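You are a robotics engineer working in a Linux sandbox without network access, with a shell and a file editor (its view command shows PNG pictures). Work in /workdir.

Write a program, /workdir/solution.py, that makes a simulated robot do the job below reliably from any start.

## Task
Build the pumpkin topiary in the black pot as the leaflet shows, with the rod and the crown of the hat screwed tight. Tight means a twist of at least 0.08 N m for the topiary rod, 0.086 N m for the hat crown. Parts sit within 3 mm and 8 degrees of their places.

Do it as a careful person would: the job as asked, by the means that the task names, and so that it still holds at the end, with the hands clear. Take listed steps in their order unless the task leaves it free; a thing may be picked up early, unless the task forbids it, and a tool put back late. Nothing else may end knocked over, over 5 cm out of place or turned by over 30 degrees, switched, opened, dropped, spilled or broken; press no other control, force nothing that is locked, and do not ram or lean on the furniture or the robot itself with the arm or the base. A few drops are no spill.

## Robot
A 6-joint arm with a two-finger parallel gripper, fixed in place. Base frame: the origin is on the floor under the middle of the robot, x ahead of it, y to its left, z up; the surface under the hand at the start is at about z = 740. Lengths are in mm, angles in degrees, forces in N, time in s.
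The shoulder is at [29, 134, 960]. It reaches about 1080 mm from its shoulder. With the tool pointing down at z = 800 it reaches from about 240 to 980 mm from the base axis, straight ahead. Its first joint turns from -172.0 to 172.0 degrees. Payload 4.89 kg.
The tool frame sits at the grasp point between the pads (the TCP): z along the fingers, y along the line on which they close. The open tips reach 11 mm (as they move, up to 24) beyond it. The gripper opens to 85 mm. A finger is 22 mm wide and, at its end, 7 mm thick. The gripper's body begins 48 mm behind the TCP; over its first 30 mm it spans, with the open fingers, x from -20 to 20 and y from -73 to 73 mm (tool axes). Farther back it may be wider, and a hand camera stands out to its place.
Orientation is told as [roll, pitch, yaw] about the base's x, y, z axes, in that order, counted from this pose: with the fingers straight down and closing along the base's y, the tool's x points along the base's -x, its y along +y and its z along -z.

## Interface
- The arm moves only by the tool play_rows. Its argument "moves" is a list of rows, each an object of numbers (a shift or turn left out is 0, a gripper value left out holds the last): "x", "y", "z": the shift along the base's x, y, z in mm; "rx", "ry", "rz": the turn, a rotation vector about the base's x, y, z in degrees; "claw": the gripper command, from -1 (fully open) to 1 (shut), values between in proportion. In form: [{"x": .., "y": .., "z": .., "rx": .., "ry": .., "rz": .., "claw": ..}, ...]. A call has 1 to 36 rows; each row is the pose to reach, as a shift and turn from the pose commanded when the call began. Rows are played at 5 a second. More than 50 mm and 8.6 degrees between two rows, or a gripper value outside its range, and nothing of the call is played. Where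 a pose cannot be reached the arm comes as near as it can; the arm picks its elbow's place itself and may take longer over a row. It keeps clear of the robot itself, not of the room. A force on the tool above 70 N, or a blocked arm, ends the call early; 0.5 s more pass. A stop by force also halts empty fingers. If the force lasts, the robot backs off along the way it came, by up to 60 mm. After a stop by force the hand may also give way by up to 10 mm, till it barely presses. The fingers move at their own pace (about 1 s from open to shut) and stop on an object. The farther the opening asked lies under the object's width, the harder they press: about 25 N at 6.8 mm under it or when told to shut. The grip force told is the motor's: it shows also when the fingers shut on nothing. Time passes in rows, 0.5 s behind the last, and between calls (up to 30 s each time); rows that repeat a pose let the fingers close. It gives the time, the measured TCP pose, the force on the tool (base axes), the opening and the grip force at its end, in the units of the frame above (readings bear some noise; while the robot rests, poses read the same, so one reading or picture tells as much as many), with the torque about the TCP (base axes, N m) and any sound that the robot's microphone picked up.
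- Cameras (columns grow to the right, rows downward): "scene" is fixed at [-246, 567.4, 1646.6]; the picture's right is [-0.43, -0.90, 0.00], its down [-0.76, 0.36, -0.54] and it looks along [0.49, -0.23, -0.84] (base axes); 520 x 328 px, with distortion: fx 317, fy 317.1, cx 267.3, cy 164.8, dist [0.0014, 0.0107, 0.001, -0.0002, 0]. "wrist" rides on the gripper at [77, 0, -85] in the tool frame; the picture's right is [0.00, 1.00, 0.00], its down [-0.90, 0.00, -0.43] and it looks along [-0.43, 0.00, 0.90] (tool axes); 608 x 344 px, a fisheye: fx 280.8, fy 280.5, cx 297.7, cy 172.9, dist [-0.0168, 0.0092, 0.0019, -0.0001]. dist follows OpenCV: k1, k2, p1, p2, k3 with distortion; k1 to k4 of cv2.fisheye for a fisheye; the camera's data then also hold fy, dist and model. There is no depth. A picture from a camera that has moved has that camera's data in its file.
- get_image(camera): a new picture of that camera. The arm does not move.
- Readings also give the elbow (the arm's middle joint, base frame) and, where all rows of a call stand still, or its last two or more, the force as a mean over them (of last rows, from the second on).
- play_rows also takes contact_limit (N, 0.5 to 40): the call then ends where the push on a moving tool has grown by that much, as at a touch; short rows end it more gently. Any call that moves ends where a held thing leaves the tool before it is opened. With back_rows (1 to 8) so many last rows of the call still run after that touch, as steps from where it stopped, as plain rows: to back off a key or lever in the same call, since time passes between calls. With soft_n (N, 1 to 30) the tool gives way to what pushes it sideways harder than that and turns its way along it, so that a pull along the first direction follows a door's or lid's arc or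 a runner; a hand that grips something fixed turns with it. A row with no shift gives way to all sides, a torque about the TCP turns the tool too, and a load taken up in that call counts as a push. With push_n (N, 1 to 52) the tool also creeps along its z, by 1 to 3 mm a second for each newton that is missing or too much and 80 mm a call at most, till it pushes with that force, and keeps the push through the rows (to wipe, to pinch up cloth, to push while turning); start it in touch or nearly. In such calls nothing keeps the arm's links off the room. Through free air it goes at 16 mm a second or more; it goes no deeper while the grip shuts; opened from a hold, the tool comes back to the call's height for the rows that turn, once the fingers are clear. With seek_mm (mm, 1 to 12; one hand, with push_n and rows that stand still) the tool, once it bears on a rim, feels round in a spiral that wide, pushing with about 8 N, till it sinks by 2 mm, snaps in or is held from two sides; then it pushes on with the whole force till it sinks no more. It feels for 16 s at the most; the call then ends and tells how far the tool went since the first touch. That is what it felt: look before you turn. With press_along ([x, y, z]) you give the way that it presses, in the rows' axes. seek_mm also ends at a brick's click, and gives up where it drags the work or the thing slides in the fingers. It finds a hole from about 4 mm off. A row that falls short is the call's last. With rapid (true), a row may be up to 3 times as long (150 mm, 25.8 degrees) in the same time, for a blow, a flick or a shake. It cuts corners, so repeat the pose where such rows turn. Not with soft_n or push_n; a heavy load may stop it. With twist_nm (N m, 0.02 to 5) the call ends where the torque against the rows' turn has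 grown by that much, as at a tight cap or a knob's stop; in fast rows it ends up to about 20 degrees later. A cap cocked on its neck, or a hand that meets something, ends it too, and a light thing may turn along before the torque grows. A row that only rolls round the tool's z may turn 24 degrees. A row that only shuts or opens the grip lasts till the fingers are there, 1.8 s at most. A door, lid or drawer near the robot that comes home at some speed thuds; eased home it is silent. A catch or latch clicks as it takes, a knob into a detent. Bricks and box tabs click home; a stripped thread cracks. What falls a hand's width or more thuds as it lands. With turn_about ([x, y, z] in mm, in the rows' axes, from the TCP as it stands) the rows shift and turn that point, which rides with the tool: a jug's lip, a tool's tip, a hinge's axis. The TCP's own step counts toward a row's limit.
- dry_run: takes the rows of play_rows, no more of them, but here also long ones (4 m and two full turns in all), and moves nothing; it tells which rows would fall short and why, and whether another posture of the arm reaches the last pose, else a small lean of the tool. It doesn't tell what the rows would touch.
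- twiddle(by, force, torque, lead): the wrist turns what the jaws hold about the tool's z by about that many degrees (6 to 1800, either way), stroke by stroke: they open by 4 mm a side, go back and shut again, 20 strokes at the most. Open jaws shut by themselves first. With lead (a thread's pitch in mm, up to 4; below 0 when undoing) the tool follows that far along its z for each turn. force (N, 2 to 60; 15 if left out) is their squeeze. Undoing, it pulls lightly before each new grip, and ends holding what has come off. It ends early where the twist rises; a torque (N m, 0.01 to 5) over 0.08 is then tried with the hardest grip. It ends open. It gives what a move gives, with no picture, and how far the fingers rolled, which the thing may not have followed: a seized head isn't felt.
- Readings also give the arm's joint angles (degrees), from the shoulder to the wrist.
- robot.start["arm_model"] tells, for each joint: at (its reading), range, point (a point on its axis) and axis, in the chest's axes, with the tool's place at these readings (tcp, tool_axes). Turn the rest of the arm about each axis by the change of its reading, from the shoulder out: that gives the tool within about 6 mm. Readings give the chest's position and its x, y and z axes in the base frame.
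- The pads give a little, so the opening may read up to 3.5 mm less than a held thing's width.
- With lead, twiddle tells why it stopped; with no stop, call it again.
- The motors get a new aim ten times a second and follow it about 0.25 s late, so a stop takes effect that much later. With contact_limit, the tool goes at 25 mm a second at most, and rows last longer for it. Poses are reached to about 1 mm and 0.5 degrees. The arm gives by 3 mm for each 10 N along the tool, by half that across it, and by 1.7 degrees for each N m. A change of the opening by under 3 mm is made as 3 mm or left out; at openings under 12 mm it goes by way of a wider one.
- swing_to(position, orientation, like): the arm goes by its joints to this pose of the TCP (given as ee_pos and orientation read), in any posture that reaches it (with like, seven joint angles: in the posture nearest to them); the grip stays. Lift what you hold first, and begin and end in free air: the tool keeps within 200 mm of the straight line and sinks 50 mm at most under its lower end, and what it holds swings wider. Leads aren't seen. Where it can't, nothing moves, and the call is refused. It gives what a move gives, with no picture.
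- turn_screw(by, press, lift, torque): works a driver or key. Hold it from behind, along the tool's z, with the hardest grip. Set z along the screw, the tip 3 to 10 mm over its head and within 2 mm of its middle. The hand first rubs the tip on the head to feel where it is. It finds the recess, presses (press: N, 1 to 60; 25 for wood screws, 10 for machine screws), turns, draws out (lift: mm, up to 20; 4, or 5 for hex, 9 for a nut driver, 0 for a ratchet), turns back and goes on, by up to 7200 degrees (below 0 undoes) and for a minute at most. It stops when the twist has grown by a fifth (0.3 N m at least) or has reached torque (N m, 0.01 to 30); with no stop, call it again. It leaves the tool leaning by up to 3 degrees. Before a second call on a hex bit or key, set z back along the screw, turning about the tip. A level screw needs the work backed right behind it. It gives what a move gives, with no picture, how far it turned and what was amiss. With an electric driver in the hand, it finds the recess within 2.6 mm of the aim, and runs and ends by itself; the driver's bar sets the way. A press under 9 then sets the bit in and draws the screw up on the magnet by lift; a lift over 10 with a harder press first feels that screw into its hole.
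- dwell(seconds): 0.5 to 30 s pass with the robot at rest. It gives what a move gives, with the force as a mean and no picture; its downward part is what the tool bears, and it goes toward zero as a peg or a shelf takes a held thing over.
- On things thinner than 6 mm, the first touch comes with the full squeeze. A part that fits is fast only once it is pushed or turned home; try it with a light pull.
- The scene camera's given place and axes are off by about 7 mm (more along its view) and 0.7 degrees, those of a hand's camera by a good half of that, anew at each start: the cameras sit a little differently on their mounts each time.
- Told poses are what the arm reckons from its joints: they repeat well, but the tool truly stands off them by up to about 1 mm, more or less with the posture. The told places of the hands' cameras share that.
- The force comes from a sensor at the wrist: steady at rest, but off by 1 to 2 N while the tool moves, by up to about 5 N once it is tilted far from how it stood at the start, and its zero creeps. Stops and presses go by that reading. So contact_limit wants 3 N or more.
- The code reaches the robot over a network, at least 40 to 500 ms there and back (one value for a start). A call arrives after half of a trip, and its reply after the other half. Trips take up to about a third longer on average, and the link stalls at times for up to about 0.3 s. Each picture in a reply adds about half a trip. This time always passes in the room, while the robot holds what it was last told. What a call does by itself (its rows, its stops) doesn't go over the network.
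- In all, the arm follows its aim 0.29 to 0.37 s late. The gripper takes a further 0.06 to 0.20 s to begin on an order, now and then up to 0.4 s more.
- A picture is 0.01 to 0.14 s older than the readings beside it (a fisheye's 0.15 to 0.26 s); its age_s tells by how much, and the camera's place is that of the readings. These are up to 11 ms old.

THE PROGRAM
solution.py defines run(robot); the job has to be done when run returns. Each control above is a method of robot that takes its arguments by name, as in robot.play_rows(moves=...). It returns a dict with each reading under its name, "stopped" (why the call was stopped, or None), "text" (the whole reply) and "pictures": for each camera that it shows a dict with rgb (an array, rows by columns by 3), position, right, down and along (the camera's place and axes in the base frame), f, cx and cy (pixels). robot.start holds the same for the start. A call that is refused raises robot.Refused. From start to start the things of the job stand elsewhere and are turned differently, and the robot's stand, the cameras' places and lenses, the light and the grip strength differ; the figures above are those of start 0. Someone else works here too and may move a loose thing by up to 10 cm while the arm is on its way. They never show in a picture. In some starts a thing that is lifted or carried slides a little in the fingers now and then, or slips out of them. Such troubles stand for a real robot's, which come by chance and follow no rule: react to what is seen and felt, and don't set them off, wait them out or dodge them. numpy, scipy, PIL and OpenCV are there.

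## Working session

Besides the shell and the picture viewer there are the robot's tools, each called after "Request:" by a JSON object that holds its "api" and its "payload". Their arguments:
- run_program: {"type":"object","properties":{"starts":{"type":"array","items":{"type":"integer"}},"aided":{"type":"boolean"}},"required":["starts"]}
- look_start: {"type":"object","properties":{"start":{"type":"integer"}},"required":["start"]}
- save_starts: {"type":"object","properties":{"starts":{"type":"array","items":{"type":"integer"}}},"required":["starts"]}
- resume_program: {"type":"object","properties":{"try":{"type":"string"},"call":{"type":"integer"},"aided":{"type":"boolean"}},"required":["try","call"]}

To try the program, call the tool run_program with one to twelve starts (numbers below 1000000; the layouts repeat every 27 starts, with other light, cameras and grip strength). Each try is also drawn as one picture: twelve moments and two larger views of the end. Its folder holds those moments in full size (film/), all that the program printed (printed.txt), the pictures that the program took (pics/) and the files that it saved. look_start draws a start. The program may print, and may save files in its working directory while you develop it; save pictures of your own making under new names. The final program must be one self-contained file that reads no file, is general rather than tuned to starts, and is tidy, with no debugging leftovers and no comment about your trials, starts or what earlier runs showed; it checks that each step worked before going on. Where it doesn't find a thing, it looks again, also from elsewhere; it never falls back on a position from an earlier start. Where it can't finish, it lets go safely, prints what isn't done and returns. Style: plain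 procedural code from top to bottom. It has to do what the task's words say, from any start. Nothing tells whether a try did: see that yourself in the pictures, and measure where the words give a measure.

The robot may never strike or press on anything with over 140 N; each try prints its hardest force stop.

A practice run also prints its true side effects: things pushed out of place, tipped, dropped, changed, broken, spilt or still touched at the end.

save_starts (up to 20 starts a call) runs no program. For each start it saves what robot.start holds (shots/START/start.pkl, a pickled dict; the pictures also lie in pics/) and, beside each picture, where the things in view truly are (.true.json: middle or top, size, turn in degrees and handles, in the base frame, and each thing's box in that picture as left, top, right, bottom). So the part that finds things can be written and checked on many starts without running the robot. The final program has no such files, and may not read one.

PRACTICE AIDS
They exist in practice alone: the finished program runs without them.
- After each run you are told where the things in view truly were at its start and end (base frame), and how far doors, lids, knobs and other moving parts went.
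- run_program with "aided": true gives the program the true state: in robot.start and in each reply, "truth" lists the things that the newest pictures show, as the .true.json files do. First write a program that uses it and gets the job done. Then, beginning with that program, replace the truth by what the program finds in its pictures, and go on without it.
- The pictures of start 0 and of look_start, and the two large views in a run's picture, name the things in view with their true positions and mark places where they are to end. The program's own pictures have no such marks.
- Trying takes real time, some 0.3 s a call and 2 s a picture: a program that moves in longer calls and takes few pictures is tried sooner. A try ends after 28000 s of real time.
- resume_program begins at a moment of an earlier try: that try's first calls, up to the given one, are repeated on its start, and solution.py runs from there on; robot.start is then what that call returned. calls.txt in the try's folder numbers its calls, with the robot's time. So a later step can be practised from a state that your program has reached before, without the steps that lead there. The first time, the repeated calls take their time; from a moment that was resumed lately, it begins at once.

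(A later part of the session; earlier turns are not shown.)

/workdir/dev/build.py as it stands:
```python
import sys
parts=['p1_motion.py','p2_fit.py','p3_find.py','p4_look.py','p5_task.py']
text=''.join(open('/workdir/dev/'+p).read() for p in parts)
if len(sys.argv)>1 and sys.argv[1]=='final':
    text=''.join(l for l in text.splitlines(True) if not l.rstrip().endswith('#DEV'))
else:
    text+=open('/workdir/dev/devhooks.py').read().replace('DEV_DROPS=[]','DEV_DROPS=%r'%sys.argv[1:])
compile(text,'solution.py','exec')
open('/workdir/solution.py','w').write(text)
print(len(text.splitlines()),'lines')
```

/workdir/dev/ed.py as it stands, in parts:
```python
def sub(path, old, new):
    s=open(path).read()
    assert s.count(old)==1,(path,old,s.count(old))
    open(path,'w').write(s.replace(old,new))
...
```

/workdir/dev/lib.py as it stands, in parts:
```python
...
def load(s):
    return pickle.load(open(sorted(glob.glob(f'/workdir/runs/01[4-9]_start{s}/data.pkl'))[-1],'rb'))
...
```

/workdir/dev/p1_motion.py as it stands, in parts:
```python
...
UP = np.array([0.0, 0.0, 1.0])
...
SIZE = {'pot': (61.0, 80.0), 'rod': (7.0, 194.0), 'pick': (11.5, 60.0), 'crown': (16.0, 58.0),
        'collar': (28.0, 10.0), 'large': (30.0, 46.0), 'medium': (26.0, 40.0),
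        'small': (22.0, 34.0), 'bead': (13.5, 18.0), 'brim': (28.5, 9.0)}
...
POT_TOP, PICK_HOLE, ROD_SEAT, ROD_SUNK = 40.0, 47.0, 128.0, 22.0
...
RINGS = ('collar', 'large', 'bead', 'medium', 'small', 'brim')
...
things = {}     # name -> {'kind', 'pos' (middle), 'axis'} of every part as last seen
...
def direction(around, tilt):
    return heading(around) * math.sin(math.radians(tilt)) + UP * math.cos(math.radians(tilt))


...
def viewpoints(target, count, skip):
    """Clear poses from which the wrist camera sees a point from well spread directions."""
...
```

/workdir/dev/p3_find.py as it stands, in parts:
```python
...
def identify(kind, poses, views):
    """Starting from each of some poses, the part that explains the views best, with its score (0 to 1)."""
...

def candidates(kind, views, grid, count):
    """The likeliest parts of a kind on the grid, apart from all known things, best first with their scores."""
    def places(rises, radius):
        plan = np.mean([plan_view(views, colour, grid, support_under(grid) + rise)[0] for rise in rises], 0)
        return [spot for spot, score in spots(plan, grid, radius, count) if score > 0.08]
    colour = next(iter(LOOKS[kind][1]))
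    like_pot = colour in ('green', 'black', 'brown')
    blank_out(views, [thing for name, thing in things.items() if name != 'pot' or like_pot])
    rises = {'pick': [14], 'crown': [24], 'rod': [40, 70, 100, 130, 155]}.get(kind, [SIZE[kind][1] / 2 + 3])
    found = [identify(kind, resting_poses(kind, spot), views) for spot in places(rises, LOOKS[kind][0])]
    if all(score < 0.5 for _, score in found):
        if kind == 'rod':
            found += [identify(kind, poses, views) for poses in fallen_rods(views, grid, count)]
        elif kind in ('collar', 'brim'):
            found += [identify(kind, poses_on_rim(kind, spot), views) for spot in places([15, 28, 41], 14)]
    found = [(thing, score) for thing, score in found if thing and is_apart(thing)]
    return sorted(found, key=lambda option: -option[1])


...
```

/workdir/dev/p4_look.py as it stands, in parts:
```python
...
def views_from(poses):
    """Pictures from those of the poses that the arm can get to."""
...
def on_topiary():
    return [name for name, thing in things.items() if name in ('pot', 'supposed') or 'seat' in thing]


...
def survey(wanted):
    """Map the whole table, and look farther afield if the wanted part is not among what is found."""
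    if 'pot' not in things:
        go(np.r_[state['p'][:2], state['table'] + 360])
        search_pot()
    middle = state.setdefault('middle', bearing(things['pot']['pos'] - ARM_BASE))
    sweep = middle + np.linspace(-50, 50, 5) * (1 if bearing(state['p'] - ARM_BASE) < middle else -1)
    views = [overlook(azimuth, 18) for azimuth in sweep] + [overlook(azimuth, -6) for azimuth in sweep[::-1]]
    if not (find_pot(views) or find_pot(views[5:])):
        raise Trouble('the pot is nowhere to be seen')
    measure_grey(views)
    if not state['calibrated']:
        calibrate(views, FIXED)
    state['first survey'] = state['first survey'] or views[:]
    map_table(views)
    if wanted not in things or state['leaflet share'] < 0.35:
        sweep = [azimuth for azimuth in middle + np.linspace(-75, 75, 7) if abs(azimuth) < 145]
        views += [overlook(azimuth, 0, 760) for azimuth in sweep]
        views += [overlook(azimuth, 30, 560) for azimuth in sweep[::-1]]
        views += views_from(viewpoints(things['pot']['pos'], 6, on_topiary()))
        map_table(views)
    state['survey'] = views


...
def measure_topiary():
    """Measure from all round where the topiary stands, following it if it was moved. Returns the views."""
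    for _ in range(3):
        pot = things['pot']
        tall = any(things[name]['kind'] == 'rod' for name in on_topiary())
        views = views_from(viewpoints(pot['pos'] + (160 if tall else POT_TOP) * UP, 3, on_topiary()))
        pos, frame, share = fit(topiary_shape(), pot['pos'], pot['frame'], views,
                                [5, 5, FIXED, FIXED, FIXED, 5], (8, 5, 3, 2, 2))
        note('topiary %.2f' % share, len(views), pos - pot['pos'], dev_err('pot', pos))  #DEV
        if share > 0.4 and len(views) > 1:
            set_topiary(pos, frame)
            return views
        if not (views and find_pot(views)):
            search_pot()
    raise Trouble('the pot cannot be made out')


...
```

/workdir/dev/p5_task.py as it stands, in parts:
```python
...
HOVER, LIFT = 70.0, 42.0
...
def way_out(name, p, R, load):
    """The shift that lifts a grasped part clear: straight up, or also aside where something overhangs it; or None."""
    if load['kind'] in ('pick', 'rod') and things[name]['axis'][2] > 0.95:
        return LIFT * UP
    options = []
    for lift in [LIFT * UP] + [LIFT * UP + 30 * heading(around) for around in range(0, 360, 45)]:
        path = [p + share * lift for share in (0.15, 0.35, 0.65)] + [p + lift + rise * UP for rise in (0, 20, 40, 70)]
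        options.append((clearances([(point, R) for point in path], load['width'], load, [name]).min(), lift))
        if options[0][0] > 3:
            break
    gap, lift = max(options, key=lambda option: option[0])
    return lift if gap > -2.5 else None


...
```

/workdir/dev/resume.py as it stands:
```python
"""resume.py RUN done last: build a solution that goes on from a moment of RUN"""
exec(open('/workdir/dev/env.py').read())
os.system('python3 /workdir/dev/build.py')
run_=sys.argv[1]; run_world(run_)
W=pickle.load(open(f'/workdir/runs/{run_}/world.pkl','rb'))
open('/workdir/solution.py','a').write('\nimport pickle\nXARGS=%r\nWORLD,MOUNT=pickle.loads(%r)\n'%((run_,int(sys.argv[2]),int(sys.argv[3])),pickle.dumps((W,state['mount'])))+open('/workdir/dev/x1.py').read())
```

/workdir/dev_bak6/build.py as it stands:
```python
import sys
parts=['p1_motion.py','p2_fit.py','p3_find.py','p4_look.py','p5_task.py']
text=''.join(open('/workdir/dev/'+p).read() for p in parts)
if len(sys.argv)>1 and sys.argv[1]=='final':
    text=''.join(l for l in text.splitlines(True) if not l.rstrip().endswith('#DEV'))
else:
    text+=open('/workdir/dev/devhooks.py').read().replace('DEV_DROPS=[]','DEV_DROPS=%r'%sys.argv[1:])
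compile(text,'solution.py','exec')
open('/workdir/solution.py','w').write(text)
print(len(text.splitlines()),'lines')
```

```bash
cd /workdir; rm -rf dev_bak7; cp -r dev dev_bak7; cat > /tmp/e1.py <<'EOF'
exec(open('/workdir/dev/ed.py').read())
sub('/workdir/dev/p3_find.py','''def candidates(kind, views, grid, count):''','''def poses_on_rod():
    """The ways in which a ring may be caught askew on the top of the rod."""
    top = things['rod']['pos'] + SIZE['rod'][1] / 2 * UP
    return [(top - sink * UP, direction(a, 20)) for sink in (12, 0, 24) for a in range(0, 360, 60)]


def candidates(kind, views, grid, count):''')
sub('/workdir/dev/p3_find.py','''places([15, 28, 41], 14)]
''','''places([15, 28, 41], 14)]
        if kind in RINGS and 'seat' in things.get('rod', {}):
            found.append(identify(kind, poses_on_rod(), views))
''')
sub('/workdir/dev/p4_look.py','''        views += views_from(viewpoints(things['pot']['pos'], 6, on_topiary()))
''','''        views += views_from(viewpoints(things['pot']['pos'], 6, on_topiary())) + measure_topiary()
''')
sub('/workdir/dev/p5_task.py','''    if load['kind'] in ('pick', 'rod') and things[name]['axis'][2] > 0.95:
        return LIFT * UP
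''','''    in_hole = load['kind'] in ('pick', 'rod') and things[name]['axis'][2] > 0.95
    on_rod = things[name]['pos'][2] > things['pot']['pos'][2] + ROD_SEAT
    if in_hole or on_rod:
        return LIFT * UP
''')
EOF
cat dev/ed.py; python3 /tmp/e1.py; grep -n ' 8[67][0-9]\.' runs/048_start4/calls.txt | head -20; sed -n 1,5p runs/048_start4/calls.txt
```

```text
def sub(path, old, new):
    s=open(path).read()
    assert s.count(old)==1,(path,old,s.count(old))
    open(path,'w').write(s.replace(old,new))
def swap(path, name, new):
    """replace a whole top-level function"""
    import re
    s=open(path).read()
    m=re.search(r'^def %s\(.*?(?=^\S|\Z)'%name+'',s[s.index('def %s('%name):],re.S|re.M) if False else None
    i=s.index('def %s('%name)
    j=s.find('\n\n\n',i)
    j=len(s) if j<0 else j+1
    tail=s[j:]
    if not new: tail=tail[2:]
    open(path,'w').write(s[:i]+new+tail)
515:515 861.4 s play_rows
516:516 861.5 s dry_run
517:517 866.6 s play_rows
518:518 868.1 s play_rows
519:519 868.2 s get_image
520:520 869.9 s play_rows
521:521 871.5 s dwell
522:522 873.0 s play_rows
523:523 873.1 s dry_run
524:524 874.8 s play_rows
525:525 876.2 s play_rows
526:526 876.4 s dry_run
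527:527 879.7 s play_rows
528:528 879.8 s get_image
1 0.1 s dry_run
2 1.4 s play_rows
3 1.5 s dry_run
4 5.4 s play_rows
5 5.5 s get_image
```

```bash
cd /workdir; cat > /tmp/e2.py <<'EOF'
exec(open('/workdir/dev/ed.py').read())
sub('/workdir/dev/p4_look.py',''' + measure_topiary()
''','''
        if rod_is_in():
            views += views_from(viewpoints(things['rod']['pos'] + 70 * UP, 4, on_topiary()))
''')
sub('/workdir/dev/p4_look.py','''        tall = any(things[name]['kind'] == 'rod' for name in on_topiary())
        views = views_from(viewpoints(pot['pos'] + (160 if tall else POT_TOP) * UP, 3, on_topiary()))''','''        views = views_from(viewpoints(pot['pos'] + (160 if rod_is_in() else POT_TOP) * UP, 3, on_topiary()))''')
sub('/workdir/dev/p3_find.py',"""'seat' in things.get('rod', {}):""","""rod_is_in():""")
sub('/workdir/dev/p3_find.py','''def poses_on_rod():''','''def rod_is_in():
    return 'seat' in things.get('rod', {})


def poses_on_rod():''')
EOF
python3 /tmp/e2.py; python3 dev/resume.py 048_start4 3 5
```

```text
1898 lines
   0 #0 calibrate 0.81 [2.6 1.5 -8.8] 0.9964 [398.8 500.7 780.0] 
   0 #0 calibrate 0.81 [2.6 1.5 -8.8] 0.9964 [398.8 500.7 780.0] 
```

Request:
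{"api": "resume_program", "payload": {"try": "048_start4", "call": 520, "aided": true}}

```text
start 4: the program ran to its end; ended at 1116 s after 149 calls; force stops 0; side effects: none; picture: runs/049_start4/film.png
truly, at the start (base frame, mm): topiary pot middle [399.0, 502.0, 780.0], turned -141.0 degrees; leaf collar middle [336.0, 770.0, 753.0], turned -56.0 degrees; large bored pumpkin middle [256.0, 717.0, 775.0], turned 124.0 degrees; spacer bead middle [118.0, 698.0, 761.0], turned -98.0 degrees; medium bored pumpkin middle [195.0, 513.0, 763.0], turned -66.0 degrees; spacer bead middle [81.0, 627.0, 754.0], turned -122.0 degrees; small bored pumpkin middle [571.0, 340.0, 783.0], turned -45.0 degrees; hat brim middle [247.0, 848.0, 755.0], turned -108.0 degrees; candy corn pick middle [750.0, 284.0, 751.0], turned -74.0 degrees; candy corn pick middle [503.0, 133.0, 751.0], turned -68.0 degrees; topiary rod middle [695.0, 328.0, 841.0], turned -45.0 degrees; hat crown middle [510.0, 280.0, 795.0], turned -45.0 degrees; topiary parts board middle [212.0, 694.0, 746.0], turned -45.0 degrees
truly, at the end (base frame, mm): topiary pot middle [399.0, 501.0, 780.0], turned -142.0 degrees; leaf collar middle [398.0, 500.0, 825.0], turned 109.0 degrees; large bored pumpkin middle [398.0, 500.0, 853.0], turned 91.0 degrees; spacer bead middle [118.0, 698.0, 761.0], turned -98.0 degrees; medium bored pumpkin middle [195.0, 513.0, 763.0], turned -66.0 degrees; spacer bead middle [81.0, 627.0, 754.0], turned -122.0 degrees; small bored pumpkin middle [571.0, 340.0, 783.0], turned -45.0 degrees; hat brim middle [247.0, 848.0, 755.0], turned -108.0 degrees; candy corn pick middle [361.0, 471.0, 830.0], turned -100.0 degrees; candy corn pick middle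 [435.0, 529.0, 830.0], turned -31.0 degrees; topiary rod middle [399.0, 501.0, 908.0], turned -135.0 degrees; hat crown middle [510.0, 280.0, 795.0], turned -45.0 degrees; topiary fittings board middle [602.0, 307.0, 753.0], turned -45.0 degrees; topiary leaflet middle [667.0, 708.0, 873.0], turned -53.0 degrees; topiary parts board middle [212.0, 694.0, 746.0], turned -45.0 degrees
DONE leaf collar
DONE large pumpkin
```

```bash
cd /workdir; cut -c1-170 runs/049_start4/log.txt
```

```text
 916 #10 find_pot 0.68 0.64 [398.4 499.7 780.0]
 916 #10 board 0.85 0.74 [602.1 306.1 134.5 26.0] err[0.1 -0.9 -0.5]
 916 #10 board 0.82 0.67 [212.3 693.4 134.9 12.0] err[0.3 -0.6 -0.1]
 916 #10 large (0.87) (err[0.8 -1.2 0.5]t0)
 916 #10 small (0.83) (err[-0.1 -2.0 -0.9]t0)
 916 #10 collar (0.56 0.18 0.15 0.10 0.09 0.06 0.04) (err[0.6 -0.7 -0.5]t22)
 916 #10 brim (0.71) (err[-0.0 -1.4 0.1]t24)
 916 #10 crown (0.84) (err[0.1 -1.2 -0.7]t0)
 916 #10 bead (0.73 0.71) (err[0.7 -0.6 0.5]t41 err[0.4 -1.3 1.0]t0)
 916 #10 medium (0.51 0.20 0.19) (err[-0.6 -1.7 -1.7]t19)
 946 #14 locate leaf collar 4 (0.58 0.57 0.25 0.24 0.02 0.02) (23.66 [-0.4 -0.6 1.4] err[0.2 -1.3 0.9]t22)
 963 #15 hover 0.53 1.00 [0.3 0.5 0.4] lean -40 slant 16 [8.0 0.0 17.1] 70.00
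 971 #15 grip 56.00 30.50 [0.0 0.5 0.3] (0.20 0.00 0.30)
 975 #16 in hand collar 0.56 0.61 [-0.1 0.3 1.7] -1.5 lean -40 w56.0 true[1.0 -0.3 0.7]t2
 975 #16 over pot 0.80 [-0.9 -0.7 0.0] 127
 981 #16 in at [-0.1 -0.2 -22.3]
 989 #16 slid to 1.0 (1.50 0.10 0.20)
1013 #19 topiary 0.71 3 [-0.0 -0.2 0.0] err[-0.6 -1.5 -0.0]t0
1013 #19 seated collar 0.44 1.00 [-0.5 -0.4 -0.2] 0.24 err[-0.1 -0.9 -0.2]t0
1032 #23 locate large pumpkin 4 (0.75) (0.16 [-0.8 0.4 -0.0] err[0.0 -0.8 0.5]t0)
1056 #24 hover 0.65 1.00 [0.5 -0.1 0.3] lean -40 slant 40 [0.0 0.0 7.8] 73.80
1064 #24 grip 59.60 30.90 [0.3 0.2 0.0] (1.20 0.70 -0.30)
1078 #25 in hand large 0.58 0.59 [-1.1 0.1 -0.2] 3.1 lean -40 w59.6 true[0.4 -0.3 -0.5]t0
1078 #25 over pot 0.73 [-0.1 -1.2 0.0] 147
1084 #25 in at [0.0 0.2 -21.7]
1092 #25 slid to 0.1 (1.50 0.70 1.70)
1116 #28 topiary 0.62 3 [-0.1 0.1 0.0] err[-0.6 -1.4 -0.0]t0
1116 #28 seated large 0.52 1.00 [-0.4 -0.1 0.6] 1.89 err[-0.0 -0.5 0.6]t0
```

```bash
cd /workdir; python3 dev/build.py final; grep -n -i -E 'note\(|dev_|DEV|truth|open\(|pickle|start [0-9]|trial' solution.py; awk 'length>120' solution.py | wc -l; cat dev/p2_fit.py; sed -n 255,272p dev/p5_task.py
```

```text
1785 lines
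0


# ---------------------------------------------------------------- camera

def view_of(picture):
    light = cv2.GaussianBlur((picture['rgb'].astype(np.float32) + 4) ** GAMMA, (0, 0), 0.7)
    return dict(picture, rgb=light, tones=tones(np.log(light)), jaws_open=state['load'] is None,
                axes=np.column_stack([picture['right'], picture['down'], picture['along']]))


def snapshot():
    reply = state['robot'].get_image(camera='wrist')
    dev_shot(reply)  #DEV
    return view_of(reply['pictures']['wrist'])


def camera_of(view):
    """The wrist camera's true place and axes, corrected for how it sits on its mount."""
    return view['position'] + view['axes'] @ state['mount'][0], view['axes'] @ state['mount'][1]


def project(view, points):
    eye, axes = camera_of(view)
    x, y, z = np.moveaxis((points - eye) @ axes, -1, 0)
    radius = np.hypot(x, y) + 1e-9
    angle = np.arctan2(radius, z)
    scale = state['mount'][2] * angle * np.polyval(np.r_[view['dist'][::-1], 1.0], angle ** 2) / radius
    return np.stack([view['cx'] + view['f'] * scale * x, view['cy'] + view['fy'] * scale * y], -1)


def in_sight(view, pixels):
    u, v = pixels[..., 0], pixels[..., 1]
    if view['jaws_open']:
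        return open_sight(u, v)
    return (v > 2) & (v < 340) & (np.hypot(u - 298, v - 173) < 292)


def sample(image, pixels):
    u, v = np.moveaxis(pixels.astype(np.float32), -1, 0)
    return cv2.remap(image, u, v, cv2.INTER_LINEAR, borderMode=cv2.BORDER_REPLICATE)


def tones(logs):
    """Redness, yellowness and brightness from the logarithms of red, green and blue light."""
    red, green, blue = np.moveaxis(logs, -1, 0) / GAMMA
    return red - green, (red + green) / 2 - blue, (red + green + blue) / 3


# ---------------------------------------------------------------- fitting outlines to edges
# A shape is a list of pieces: points, with the surface's normals if they form a fixed line.

def circle(radius, height, x=0.0, count=40):
    angles = np.arange(count) * 2 * math.pi / count
    return np.column_stack([x + radius * np.cos(angles), radius * np.sin(angles), np.full(count, height)])


def solid(*profile):
    """A convex body turned from (radius, height) pairs; its silhouette is what shows."""
    return np.vstack([circle(r, h) for r, h in profile]), None


def rim(radius, height, facing, x=0.0, count=24):
    """A circle on an end face that looks up (1) or down (-1)."""
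    return circle(radius, height, x, count), np.tile(facing * UP, (count, 1))


def band(radius, height, slope):
    """The line between two colours on a cone's side."""
    return circle(radius, height), circle(math.cos(math.radians(slope)), math.sin(math.radians(slope)))


def barrel(radius, half, taper):
    """A bored part that is the same at both ends."""
    side = [(radius * (1 - taper * abs(f) ** 3), half * f) for f in (-1, -0.8, -0.5, 0, 0.5, 0.8, 1)]
    return [solid(*side), rim(8, half, 1), rim(8, -half, -1)]


def rectangle(corners):
    points = np.vstack([np.linspace(a, b, 22)[1:-1] for a, b in zip(corners, np.roll(corners, -1, 0))])
    return points, np.tile(UP, (len(points), 1))


def rod_from(height):
    """The rod from a height above its middle up to the end of its stud."""
    stud = [solid((4, max(84, height)), (4, 94), (2, 97))]
    return [solid((7, height), (7, 81.5), (4.5, 84))] + stud if height < 80 else stud


SHAPES = {
    'rod': rod_from(-88) + [solid((4, -97), (4, -88))],
    'pick': [solid((10.5, -10), (11.2, -6), (10.8, 3), (6.8, 18), (3.6, 27), (0.3, 30)), solid((3.5, -30), (3.5, -10)),
             band(10.8, 3, 10), band(6.8, 18, 15)],
    'crown': [solid((16, -29), (16, -15), (1.2, 29.5)), band(16, -15, 10)],
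    'collar': barrel(28.2, 4.9, 0), 'brim': barrel(28.4, 4.2, 0), 'bead': barrel(13.1, 8.8, 0.13),
    'large': barrel(28.6, 22.8, 0.36), 'medium': barrel(25.5, 19.8, 0.33), 'small': barrel(21.2, 17, 0.25),
    'board': [rectangle(np.c_[BOARD_HALF * [[1, 1], [-1, 1], [-1, -1], [1, -1]], np.zeros(4)])],
    'leaflet': [rectangle(LEAFLET_FACE)],
}


def topiary_shape():
    """The pot's top with its free holes, the picks that stand in it and the rod's bare length."""
    placed = [thing for thing in things.values() if 'seat' in thing]
    shape = [rim(60.4, POT_TOP, 1, count=60)]
    shape += [rim(4, POT_TOP, 1, x) for x in (0, PICK_HOLE, -PICK_HOLE) if all(t['seat'][0] != x for t in placed)]
    shape += [(SHAPES[t['kind']][0][0] + t['seat'], None) for t in placed if t['kind'] in ('pick', 'crown')]
    kinds = [thing['kind'] for thing in placed]
    if 'rod' in kinds and 'crown' not in kinds:
        covered = POT_TOP + sum(SIZE[kind][1] for kind in kinds if kind in RINGS)
        shape += [(points + ROD_SEAT * UP, None) for points, _ in rod_from(covered - ROD_SEAT)]
    return shape


def outline(shape, pos, frame, view):
    """The points of a thing at which a view should show an edge, their pixels and the edges' normals."""
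    eye, pieces = camera_of(view)[0], []
    for points, normals in shape:
        points = pos + points @ frame.T
        pixels = project(view, points)
        if normals is None:
            order = cv2.convexHull(pixels.astype(np.float32), returnPoints=False)[:, 0]
            order = np.r_[order, order[0]]
            way = np.r_[0, np.cumsum(np.linalg.norm(np.diff(pixels[order], axis=0), axis=1))]
            steps = np.linspace(0, way[-1], int(np.clip(way[-1] / 2.5, 12, 100)), endpoint=False)
            points = np.column_stack([np.interp(steps, way, points[order, i]) for i in range(3)])
            pixels = project(view, points)
        tangent = np.roll(pixels, -1, 0) - np.roll(pixels, 1, 0)
        across = tangent[:, ::-1] * [1, -1] / (np.linalg.norm(tangent, axis=1)[:, None] + 1e-9)
        shown = in_sight(view, pixels)
        if 'hidden' in view:
            shown &= sample(view['hidden'], pixels[None])[0] == 0
        if normals is not None:
            shown &= ((eye - points) * (normals @ frame.T)).sum(1) > 0.25 * np.linalg.norm(eye - pos)
        pieces.append((np.c_[points, pixels, across], shown, normals is None))
    bodies = [piece for piece in pieces if piece[2]]
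    for (front, _, _), (behind, shown, _) in itertools.permutations(bodies, 2):
        shown &= (behind[:, 3:5] @ front[:, 5:].T - (front[:, 3:5] * front[:, 5:]).sum(1)).max(1) > 1
    return np.hsplit(np.vstack([rows[shown] for rows, shown, _ in pieces]), [3, 5])


def nearest_edges(view, pixels, across, reach):
    """How far along each normal the likeliest edge lies, in pixels, and how clear it is (0 to 1)."""
    steps = np.arange(-reach - 1, reach + 1.1, 0.5)
    lines = pixels[:, None] + steps[:, None] * across[:, None]
    along = (across[:, ::-1] * [1, -1])[:, None]
    colours = sum(sample(view['rgb'], lines + side * along) for side in (-1, 0, 1)) / 3
    red, yellow, light = tones((colours[:, 2:] - colours[:, :-2]) / (colours.mean(1, keepdims=True) + 600))
    steep = np.sqrt(light ** 2 + 3 * red ** 2 + yellow ** 2)
    before, middle, after = steep[:, :-2], steep[:, 1:-1], steep[:, 2:]
    steps, rows = steps[2:-2], np.arange(len(pixels))
    clear = (middle >= before) * (middle > after) * middle ** 2 / (middle ** 2 + 0.06 ** 2)
    best = np.argmax(clear * np.sqrt(middle) * np.exp(-(steps / reach) ** 2), 1)
    fine = 0.25 * (before - after) / np.minimum(before + after - 2 * middle, -1e-6)
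    return steps[best] + np.clip(fine[rows, best], -0.25, 0.25), clear[rows, best]


def fit(shape, pos, frame, views, slack, reaches, basis=np.eye(3), calibrate=False):
    """Shift and turn a thing till its outline lies on the edges that the views show.

    The slack gives the likely error of the start along and about the basis's axes; the reaches
    tell how many pixels away edges are sought in each round. With calibrate, the camera's mount
    is corrected too. Returns the pose and the share of the outline that was found.
    """
    spread = np.r_[slack, 2.5, 2.5, 7.0, 0.4, 0.4, 0.4, 0.01] if calibrate else np.array(slack, float)
    moved, share = np.zeros(len(spread)), 0.0
    for reach in reaches:
        slopes, errors, weights = [], [], []
        for view in views:
            points, pixels, across = outline(shape, pos, frame, view)
            if len(points):
                error, weight = nearest_edges(view, pixels, across, reach)
                eye, axes = camera_of(view)
                pull = ((project(view, points + 0.1 * np.eye(3)[:, None]) - pixels) * across).sum(-1).T / 0.1
                slope = [pull @ basis, np.radians(np.cross(points - pos, pull)) @ basis]
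                if calibrate:
                    slope += [-pull @ axes, -np.radians(np.cross(points - eye, pull)) @ axes,
                              ((pixels - [view['cx'], view['cy']]) * across).sum(1, keepdims=True)]
                slopes.append(np.hstack(slope))
                errors.append(error)
                weights.append(weight)
        if not errors:
            return pos, frame, 0.0
        slopes, errors, weights = np.vstack(slopes), np.concatenate(errors), np.concatenate(weights)
        step = np.zeros(len(spread))
        for scale in (1.0, 0.5, 0.3, 0.3):
            trust = weights / (1 + ((errors - slopes @ step) / (scale * reach)) ** 2) ** 2
            step = np.linalg.solve(slopes.T @ (trust[:, None] * slopes) + np.diag(spread ** -2.0),
                                   slopes.T @ (trust * errors) - moved / spread ** 2)
        moved += step
        pos, frame = pos + basis @ step[:3], turn(basis @ step[3:6]) @ frame
        if calibrate:
            offset, tilt, zoom = state['mount']
            state['mount'] = (offset + step[6:9], tilt @ turn(step[9:12]), zoom + step[12])
        share = float(np.mean(weights * np.exp(-((errors - slopes @ step) / 1.2) ** 2)))
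    return pos, frame, share


def best_fit(fits):
    return max(fits, key=lambda result: result[2])


def take(name, grasp):
    """Check from above that the part is still there, grasp it and lift it."""
    p, R, opening, load = grasp
    thing, kind = things[name], load['kind']
    travel(p + HOVER * load['back'], R)
    view = snapshot()
    pos, frame, share = fit(SHAPES[kind], thing['pos'], frame_along(thing['axis']), [view],
                            [2, 2, 2, 1, 1, 1], (5, 3, 2))
    match = colour_match(kind, pos, frame, [view])
    note('hover %.2f %.2f' % (share, match), pos - thing['pos'], 'lean', load.get('lean'), 'slant %.0f' % tilt_of(-R[:, 2]), load['pos'], opening)  #DEV
    if (share < 0.6 and share * match < 0.15) or np.linalg.norm(pos - thing['pos']) > 3.5:
        raise Trouble('the %s is not where it was' % name)
    set_jaws(opening)
    if go(p, R, step=5, settle=2, contact_limit=7) and np.linalg.norm(state['p'] - p) > 3:
        state['blocked'].append((p, R))
        note('met at', R.T @ (state['p'] - p), state['reply']['contact_force'])  #DEV
```

Request:
{"api": "run_program", "payload": {"starts": [1012,1013]}}

```text
start 1012: the program ran to its end; ended at 1861 s after 960 calls; force stops 0; side effects: none; picture: runs/050_start1012/film.png
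truly, at the start (base frame, mm): topiary pot middle [357.0, 494.0, 780.0], turned 17.0 degrees; leaf collar middle [286.0, 663.0, 757.0], turned -51.0 degrees; large bored pumpkin middle [45.0, 694.0, 768.0], turned 41.0 degrees; spacer bead middle [189.0, 715.0, 761.0], turned -107.0 degrees; medium bored pumpkin middle [119.0, 530.0, 772.0], turned -46.0 degrees; spacer bead middle [172.0, 563.0, 761.0], turned 39.0 degrees; small bored pumpkin middle [521.0, 291.0, 783.0], turned -54.0 degrees; hat brim middle [-17.0, 635.0, 751.0], turned -131.0 degrees; candy corn pick middle [591.0, 137.0, 751.0], turned 168.0 degrees; candy corn pick middle [336.0, 201.0, 751.0], turned 87.0 degrees; topiary rod middle [642.0, 261.0, 841.0], turned -54.0 degrees; hat crown middle [452.0, 242.0, 795.0], turned -54.0 degrees; topiary fittings board middle [547.0, 254.0, 753.0], turned -54.0 degrees; topiary parts board middle [146.0, 624.0, 746.0], turned -46.0 degrees
truly, at the end (base frame, mm): topiary pot middle [357.0, 493.0, 780.0], turned 16.0 degrees; leaf collar middle [357.0, 493.0, 825.0], turned 63.0 degrees; large bored pumpkin middle [357.0, 493.0, 853.0], turned 101.0 degrees; spacer bead middle [358.0, 493.0, 885.0], turned 31.0 degrees; medium bored pumpkin middle [357.0, 494.0, 914.0], turned -83.0 degrees; spacer bead middle [358.0, 494.0, 943.0], turned 7.0 degrees; small bored pumpkin middle [358.0, 494.0, 969.0], turned -21.0 degrees; hat brim middle [357.0, 494.0, 990.0], turned -177.0 degrees; candy corn pick middle [403.0, 507.0, 830.0], turned -106.0 degrees; candy corn pick middle [312.0, 480.0, 830.0], turned -100.0 degrees; hat crown middle [357.0, 493.0, 1024.0], turned -155.0 degrees; topiary leaflet middle [573.0, 667.0, 873.0], turned -40.0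 degrees; topiary parts board middle [146.0, 624.0, 746.0], turned -46.0 degrees
While putting on the small pumpkin: the small pumpkin is not where it was
The topiary is built.

start 1013: the program ran to its end; ended at 1710 s after 885 calls; force stops 0; side effects: none; picture: runs/050_start1013/film.png
truly, at the start (base frame, mm): topiary pot middle [366.0, 356.0, 780.0], turned -67.0 degrees; leaf collar middle [277.0, 562.0, 757.0], turned -43.0 degrees; large bored pumpkin middle [124.0, 497.0, 775.0], turned 136.0 degrees; spacer bead middle [32.0, 547.0, 754.0], turned 63.0 degrees; medium bored pumpkin middle [217.0, 357.0, 766.0], turned -139.0 degrees; spacer bead middle [228.0, 472.0, 761.0], turned 25.0 degrees; small bored pumpkin middle [532.0, 169.0, 783.0], turned -44.0 degrees; hat brim middle [199.0, 684.0, 757.0], turned 170.0 degrees; candy corn pick middle [672.0, -20.0, 751.0], turned -147.0 degrees; candy corn pick middle [549.0, 42.0, 776.0], turned -44.0 degrees; topiary rod middle [656.0, 161.0, 841.0], turned -44.0 degrees; hat crown middle [473.0, 108.0, 795.0], turned -44.0 degrees; topiary fittings board middle [565.0, 137.0, 753.0], turned -44.0 degrees; topiary leaflet middle [614.0, 552.0, 873.0], turned -49.0 degrees
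truly, at the end (base frame, mm): topiary pot middle [366.0, 356.0, 780.0], turned -67.0 degrees; leaf collar middle [366.0, 356.0, 825.0], turned 32.0 degrees; large bored pumpkin middle [365.0, 356.0, 853.0], turned 122.0 degrees; spacer bead middle [365.0, 356.0, 943.0], turned -116.0 degrees; medium bored pumpkin middle [365.0, 356.0, 914.0], turned -151.0 degrees; spacer bead middle [366.0, 356.0, 885.0], turned -142.0 degrees; small bored pumpkin middle [366.0, 356.0, 969.0], turned -19.0 degrees; hat brim middle [366.0, 356.0, 990.0], turned 131.0 degrees; candy corn pick middle [348.0, 399.0, 830.0], turned 118.0 degrees; candy corn pick middle [384.0, 312.0, 830.0], turned -9.0 degrees; hat crown middle [366.0, 356.0, 1024.0], turned -174.0 degrees; topiary leaflet middle [614.0, 552.0, 873.0], turned -49.0 degrees; topiary parts board middle [183.0, 532.0, 746.0], turned -43.0 degrees
While putting on the hat crown: the hat crown is not where it was
The topiary is built.
```

View /workdir/runs/050_start1012/film.png

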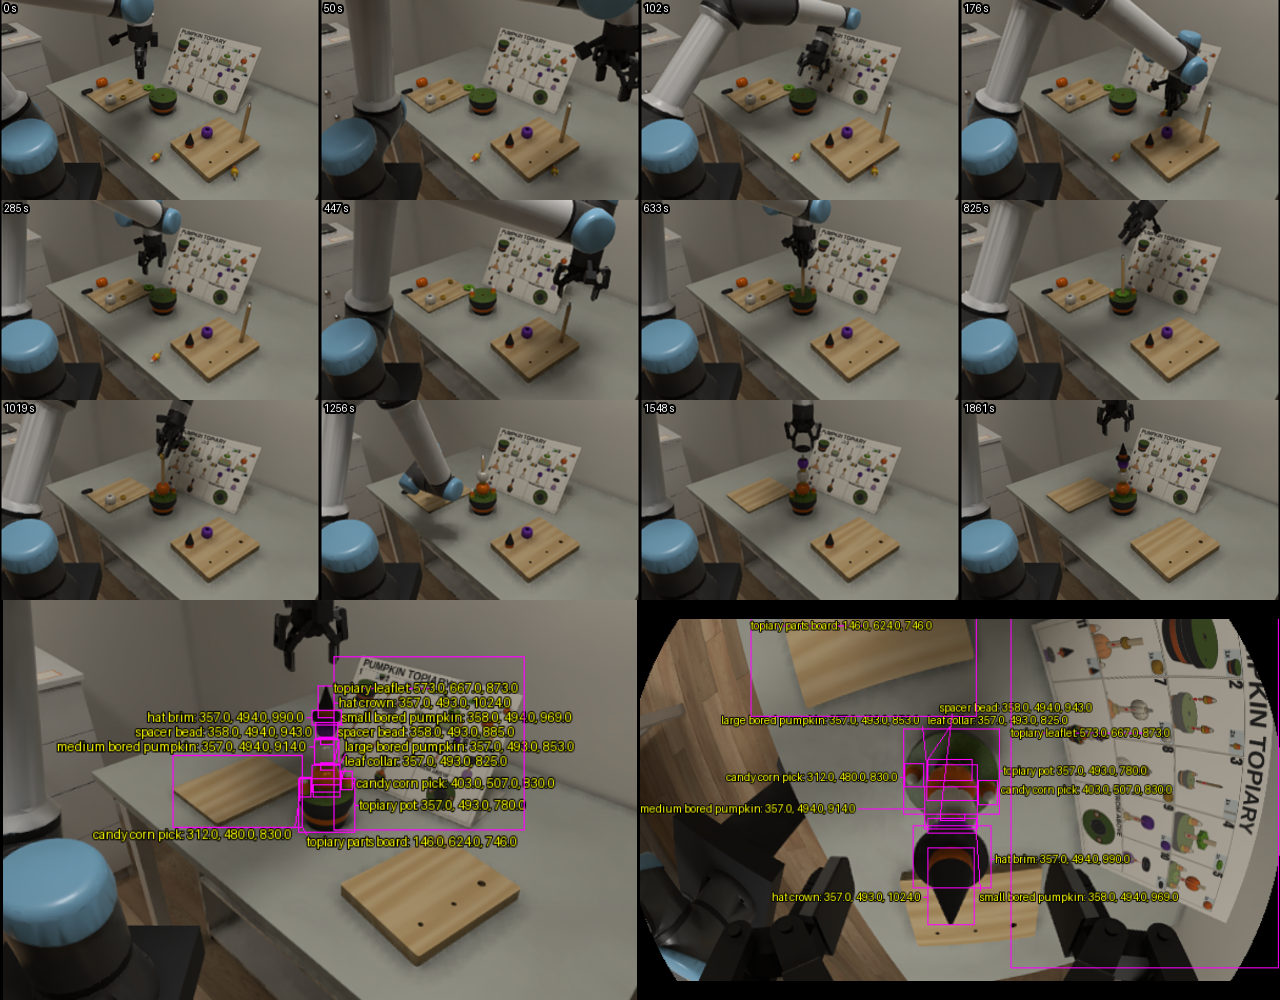

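View /workdir/runs/050_start1013/film.png

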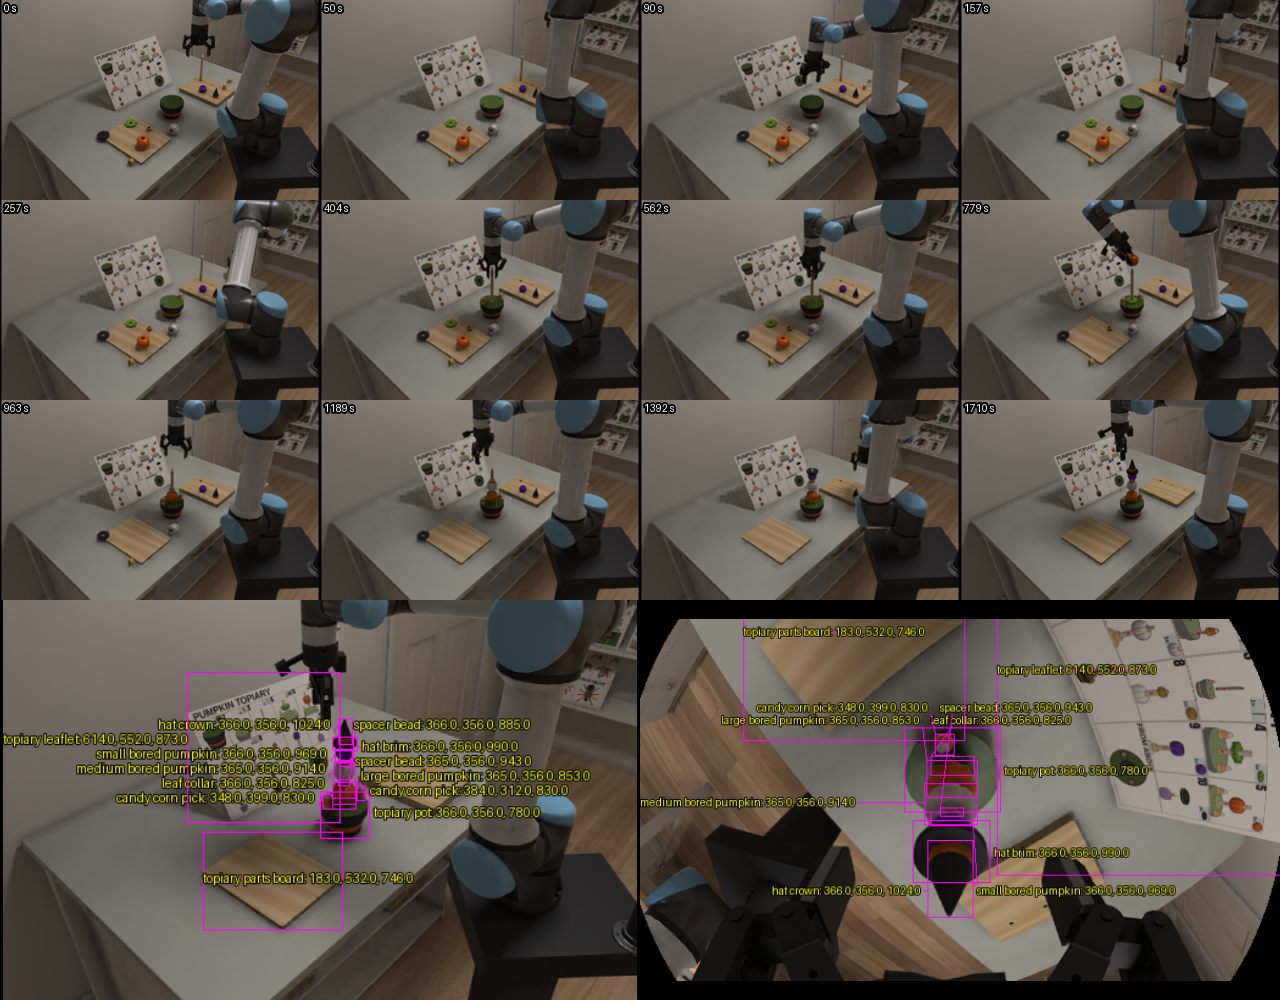

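```bash
cd /workdir; cat dev/pics.py; for r in 050_start1012 050_start1013; do ls runs/$r/pics | wc -l; grep get_image runs/$r/calls.txt | awk '{printf "%d:%s ", NR, $2}'; echo; grep -n dwell runs/$r/calls.txt | awk '{printf "%s ", $2}'; echo; done; ls runs/050_start1012/pics | tail -4; ls runs/050_start1012/film
```

```text
import sys,glob
sys.path.insert(0,'/workdir/dev')
from mont import montage
files=[];labs=[]
for a in sys.argv[2:]:
    run,ns=a.split(':')
    P=sorted(glob.glob(f'/workdir/runs/{run}/pics/*wrist*.png'),key=lambda f:int(f.split('/')[-1].split('_')[0]))
    for n in ns.split(','):
        files.append(P[int(n)-1+(1 if P[0].split('/')[-1].startswith('000') else 0)]); labs.append(run+' '+n)
montage(files,'/workdir/dev/m1.png',cols=int(sys.argv[1]),labels=labs)
288
1:6.2 2:12.0 3:16.5 4:20.8 5:25.2 6:29.6 7:33.2 8:37.6 9:42.0 10:46.3 11:50.5 12:68.8 13:73.0 14:77.6 15:85.0 16:96.2 17:102.3 18:108.1 19:126.4 20:135.3 21:140.0 22:144.6 23:157.8 24:199.5 25:206.8 26:211.6 27:216.2 28:221.8 29:249.7 30:270.1 31:277.6 32:285.0 33:290.1 34:297.6 35:302.1 36:307.0 37:322.7 38:355.2 39:359.7 40:364.5 41:371.8 42:382.9 43:403.1 44:422.7 45:430.2 46:437.5 47:443.0 48:447.5 49:452.0 50:456.5 51:465.3 52:494.2 53:723.0 54:730.3 55:737.8 56:743.0 57:747.5 58:752.0 59:759.3 60:774.5 61:801.4 62:831.2 63:838.4 64:845.9 65:853.4 66:858.0 67:862.5 68:869.8 69:881.0 70:904.2 71:933.1 72:940.6 73:948.1 74:953.6 75:958.2 76:962.7 77:967.2 78:985.7 79:1012.5 80:1048.8 81:1056.5 82:1064.2 83:1069.9 84:1074.4 85:1079.1 86:1086.6 87:1111.3 88:1136.2 89:1184.1 90:1191.3 91:1198.8 92:1205.1 93:1209.4 94:1217.1 95:1224.3 96:1241.5 97:1261.4 98:1284.7 99:1292.0 100:1299.5 101:1305.7 102:1310.1 103:1317.4 104:1324.7 105:1333.2 106:1352.4 107:1356.7 108:1361.0 109:1365.3 110:1369.6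 111:1373.0 112:1377.4 113:1381.9 114:1386.2 115:1390.6 116:1403.3 117:1407.7 118:1412.2 119:1419.9 120:1427.3 121:1451.9 122:1472.7 123:1480.1 124:1487.4 125:1495.6 126:1500.0 127:1504.6 128:1512.1 129:1522.0 130:1550.2 131:1571.6 132:1578.9 133:1586.3 134:1593.6 135:1598.0 136:1605.7 137:1612.9 138:1626.8 139:1657.6 140:1839.2 141:1846.5 142:1854.0 
523.3 550.2 574.8 599.2 622.6 648.7 664.4 682.0 704.5 1335.2 1686.2 1702.2 1719.7 1746.8 1773.4 1798.5 1815.5 1856.0 
268
1:5.9 2:11.2 3:15.7 4:20.2 5:24.7 6:29.1 7:32.7 8:37.2 9:41.7 10:46.1 11:50.5 12:67.4 13:71.9 14:76.8 15:84.4 16:96.5 17:104.1 18:109.9 19:128.3 20:132.7 21:140.5 22:147.9 23:161.6 24:184.0 25:204.3 26:208.9 27:216.8 28:224.3 29:229.0 30:233.9 31:238.5 32:243.4 33:273.4 34:294.0 35:301.4 36:309.2 37:315.0 38:319.7 39:324.6 40:331.9 41:348.4 42:376.4 43:590.2 44:597.8 45:605.5 46:611.3 47:615.9 48:620.5 49:628.1 50:639.8 51:671.7 52:701.1 53:708.7 54:716.3 55:722.3 56:727.0 57:731.9 58:739.5 59:755.1 60:779.3 61:808.4 62:815.7 63:823.6 64:829.2 65:833.9 66:838.7 67:846.1 68:869.6 69:897.5 70:949.8 71:957.4 72:965.0 73:969.9 74:974.5 75:979.5 76:987.0 77:999.9 78:1023.2 79:1056.3 80:1063.8 81:1071.6 82:1079.5 83:1084.0 84:1091.5 85:1099.0 86:1106.1 87:1135.1 88:1189.5 89:1197.0 90:1204.9 91:1210.9 92:1215.4 93:1223.1 94:1230.5 95:1239.0 96:1262.3 97:1283.2 98:1291.0 99:1298.4 100:1306.2 101:1310.8 102:1315.4 103:1323.0 104:1329.0 105:1352.0 106:1371.0 107:1378.5 108:1386.4 109:1392.0 110:1396.4 111:1404.2 112:1411.6 113:1417.8 114:1435.6 115:1440.0 116:1444.4 117:1448.9 118:1453.3 119:1456.9 120:1461.3 121:1465.9 122:1470.3 123:1474.7 124:1486.4 125:1490.8 126:1495.4 127:1503.1 128:1507.4 129:1537.1 130:1686.6 131:1694.2 132:1702.0 
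405.8 430.3 453.9 480.1 505.2 529.7 554.3 569.3 1419.8 1566.7 1590.4 1615.0 1641.2 1663.8 1704.0 
912_wrist.json
912_wrist.png
926_wrist.json
926_wrist.png
00_0s.png
01_50s.png
02_102s.png
03_176s.png
04_285s.png
05_447s.png
06_633s.png
07_825s.png
08_1019s.png
09_1256s.png
10_1548s.png
11_1861s.png
```

```bash
cd /workdir; python3 dev/pics.py 3 050_start1012:103,104,105,117,119,120 050_start1013:111,112,113,125,127,128
```

```text
(no output)
```

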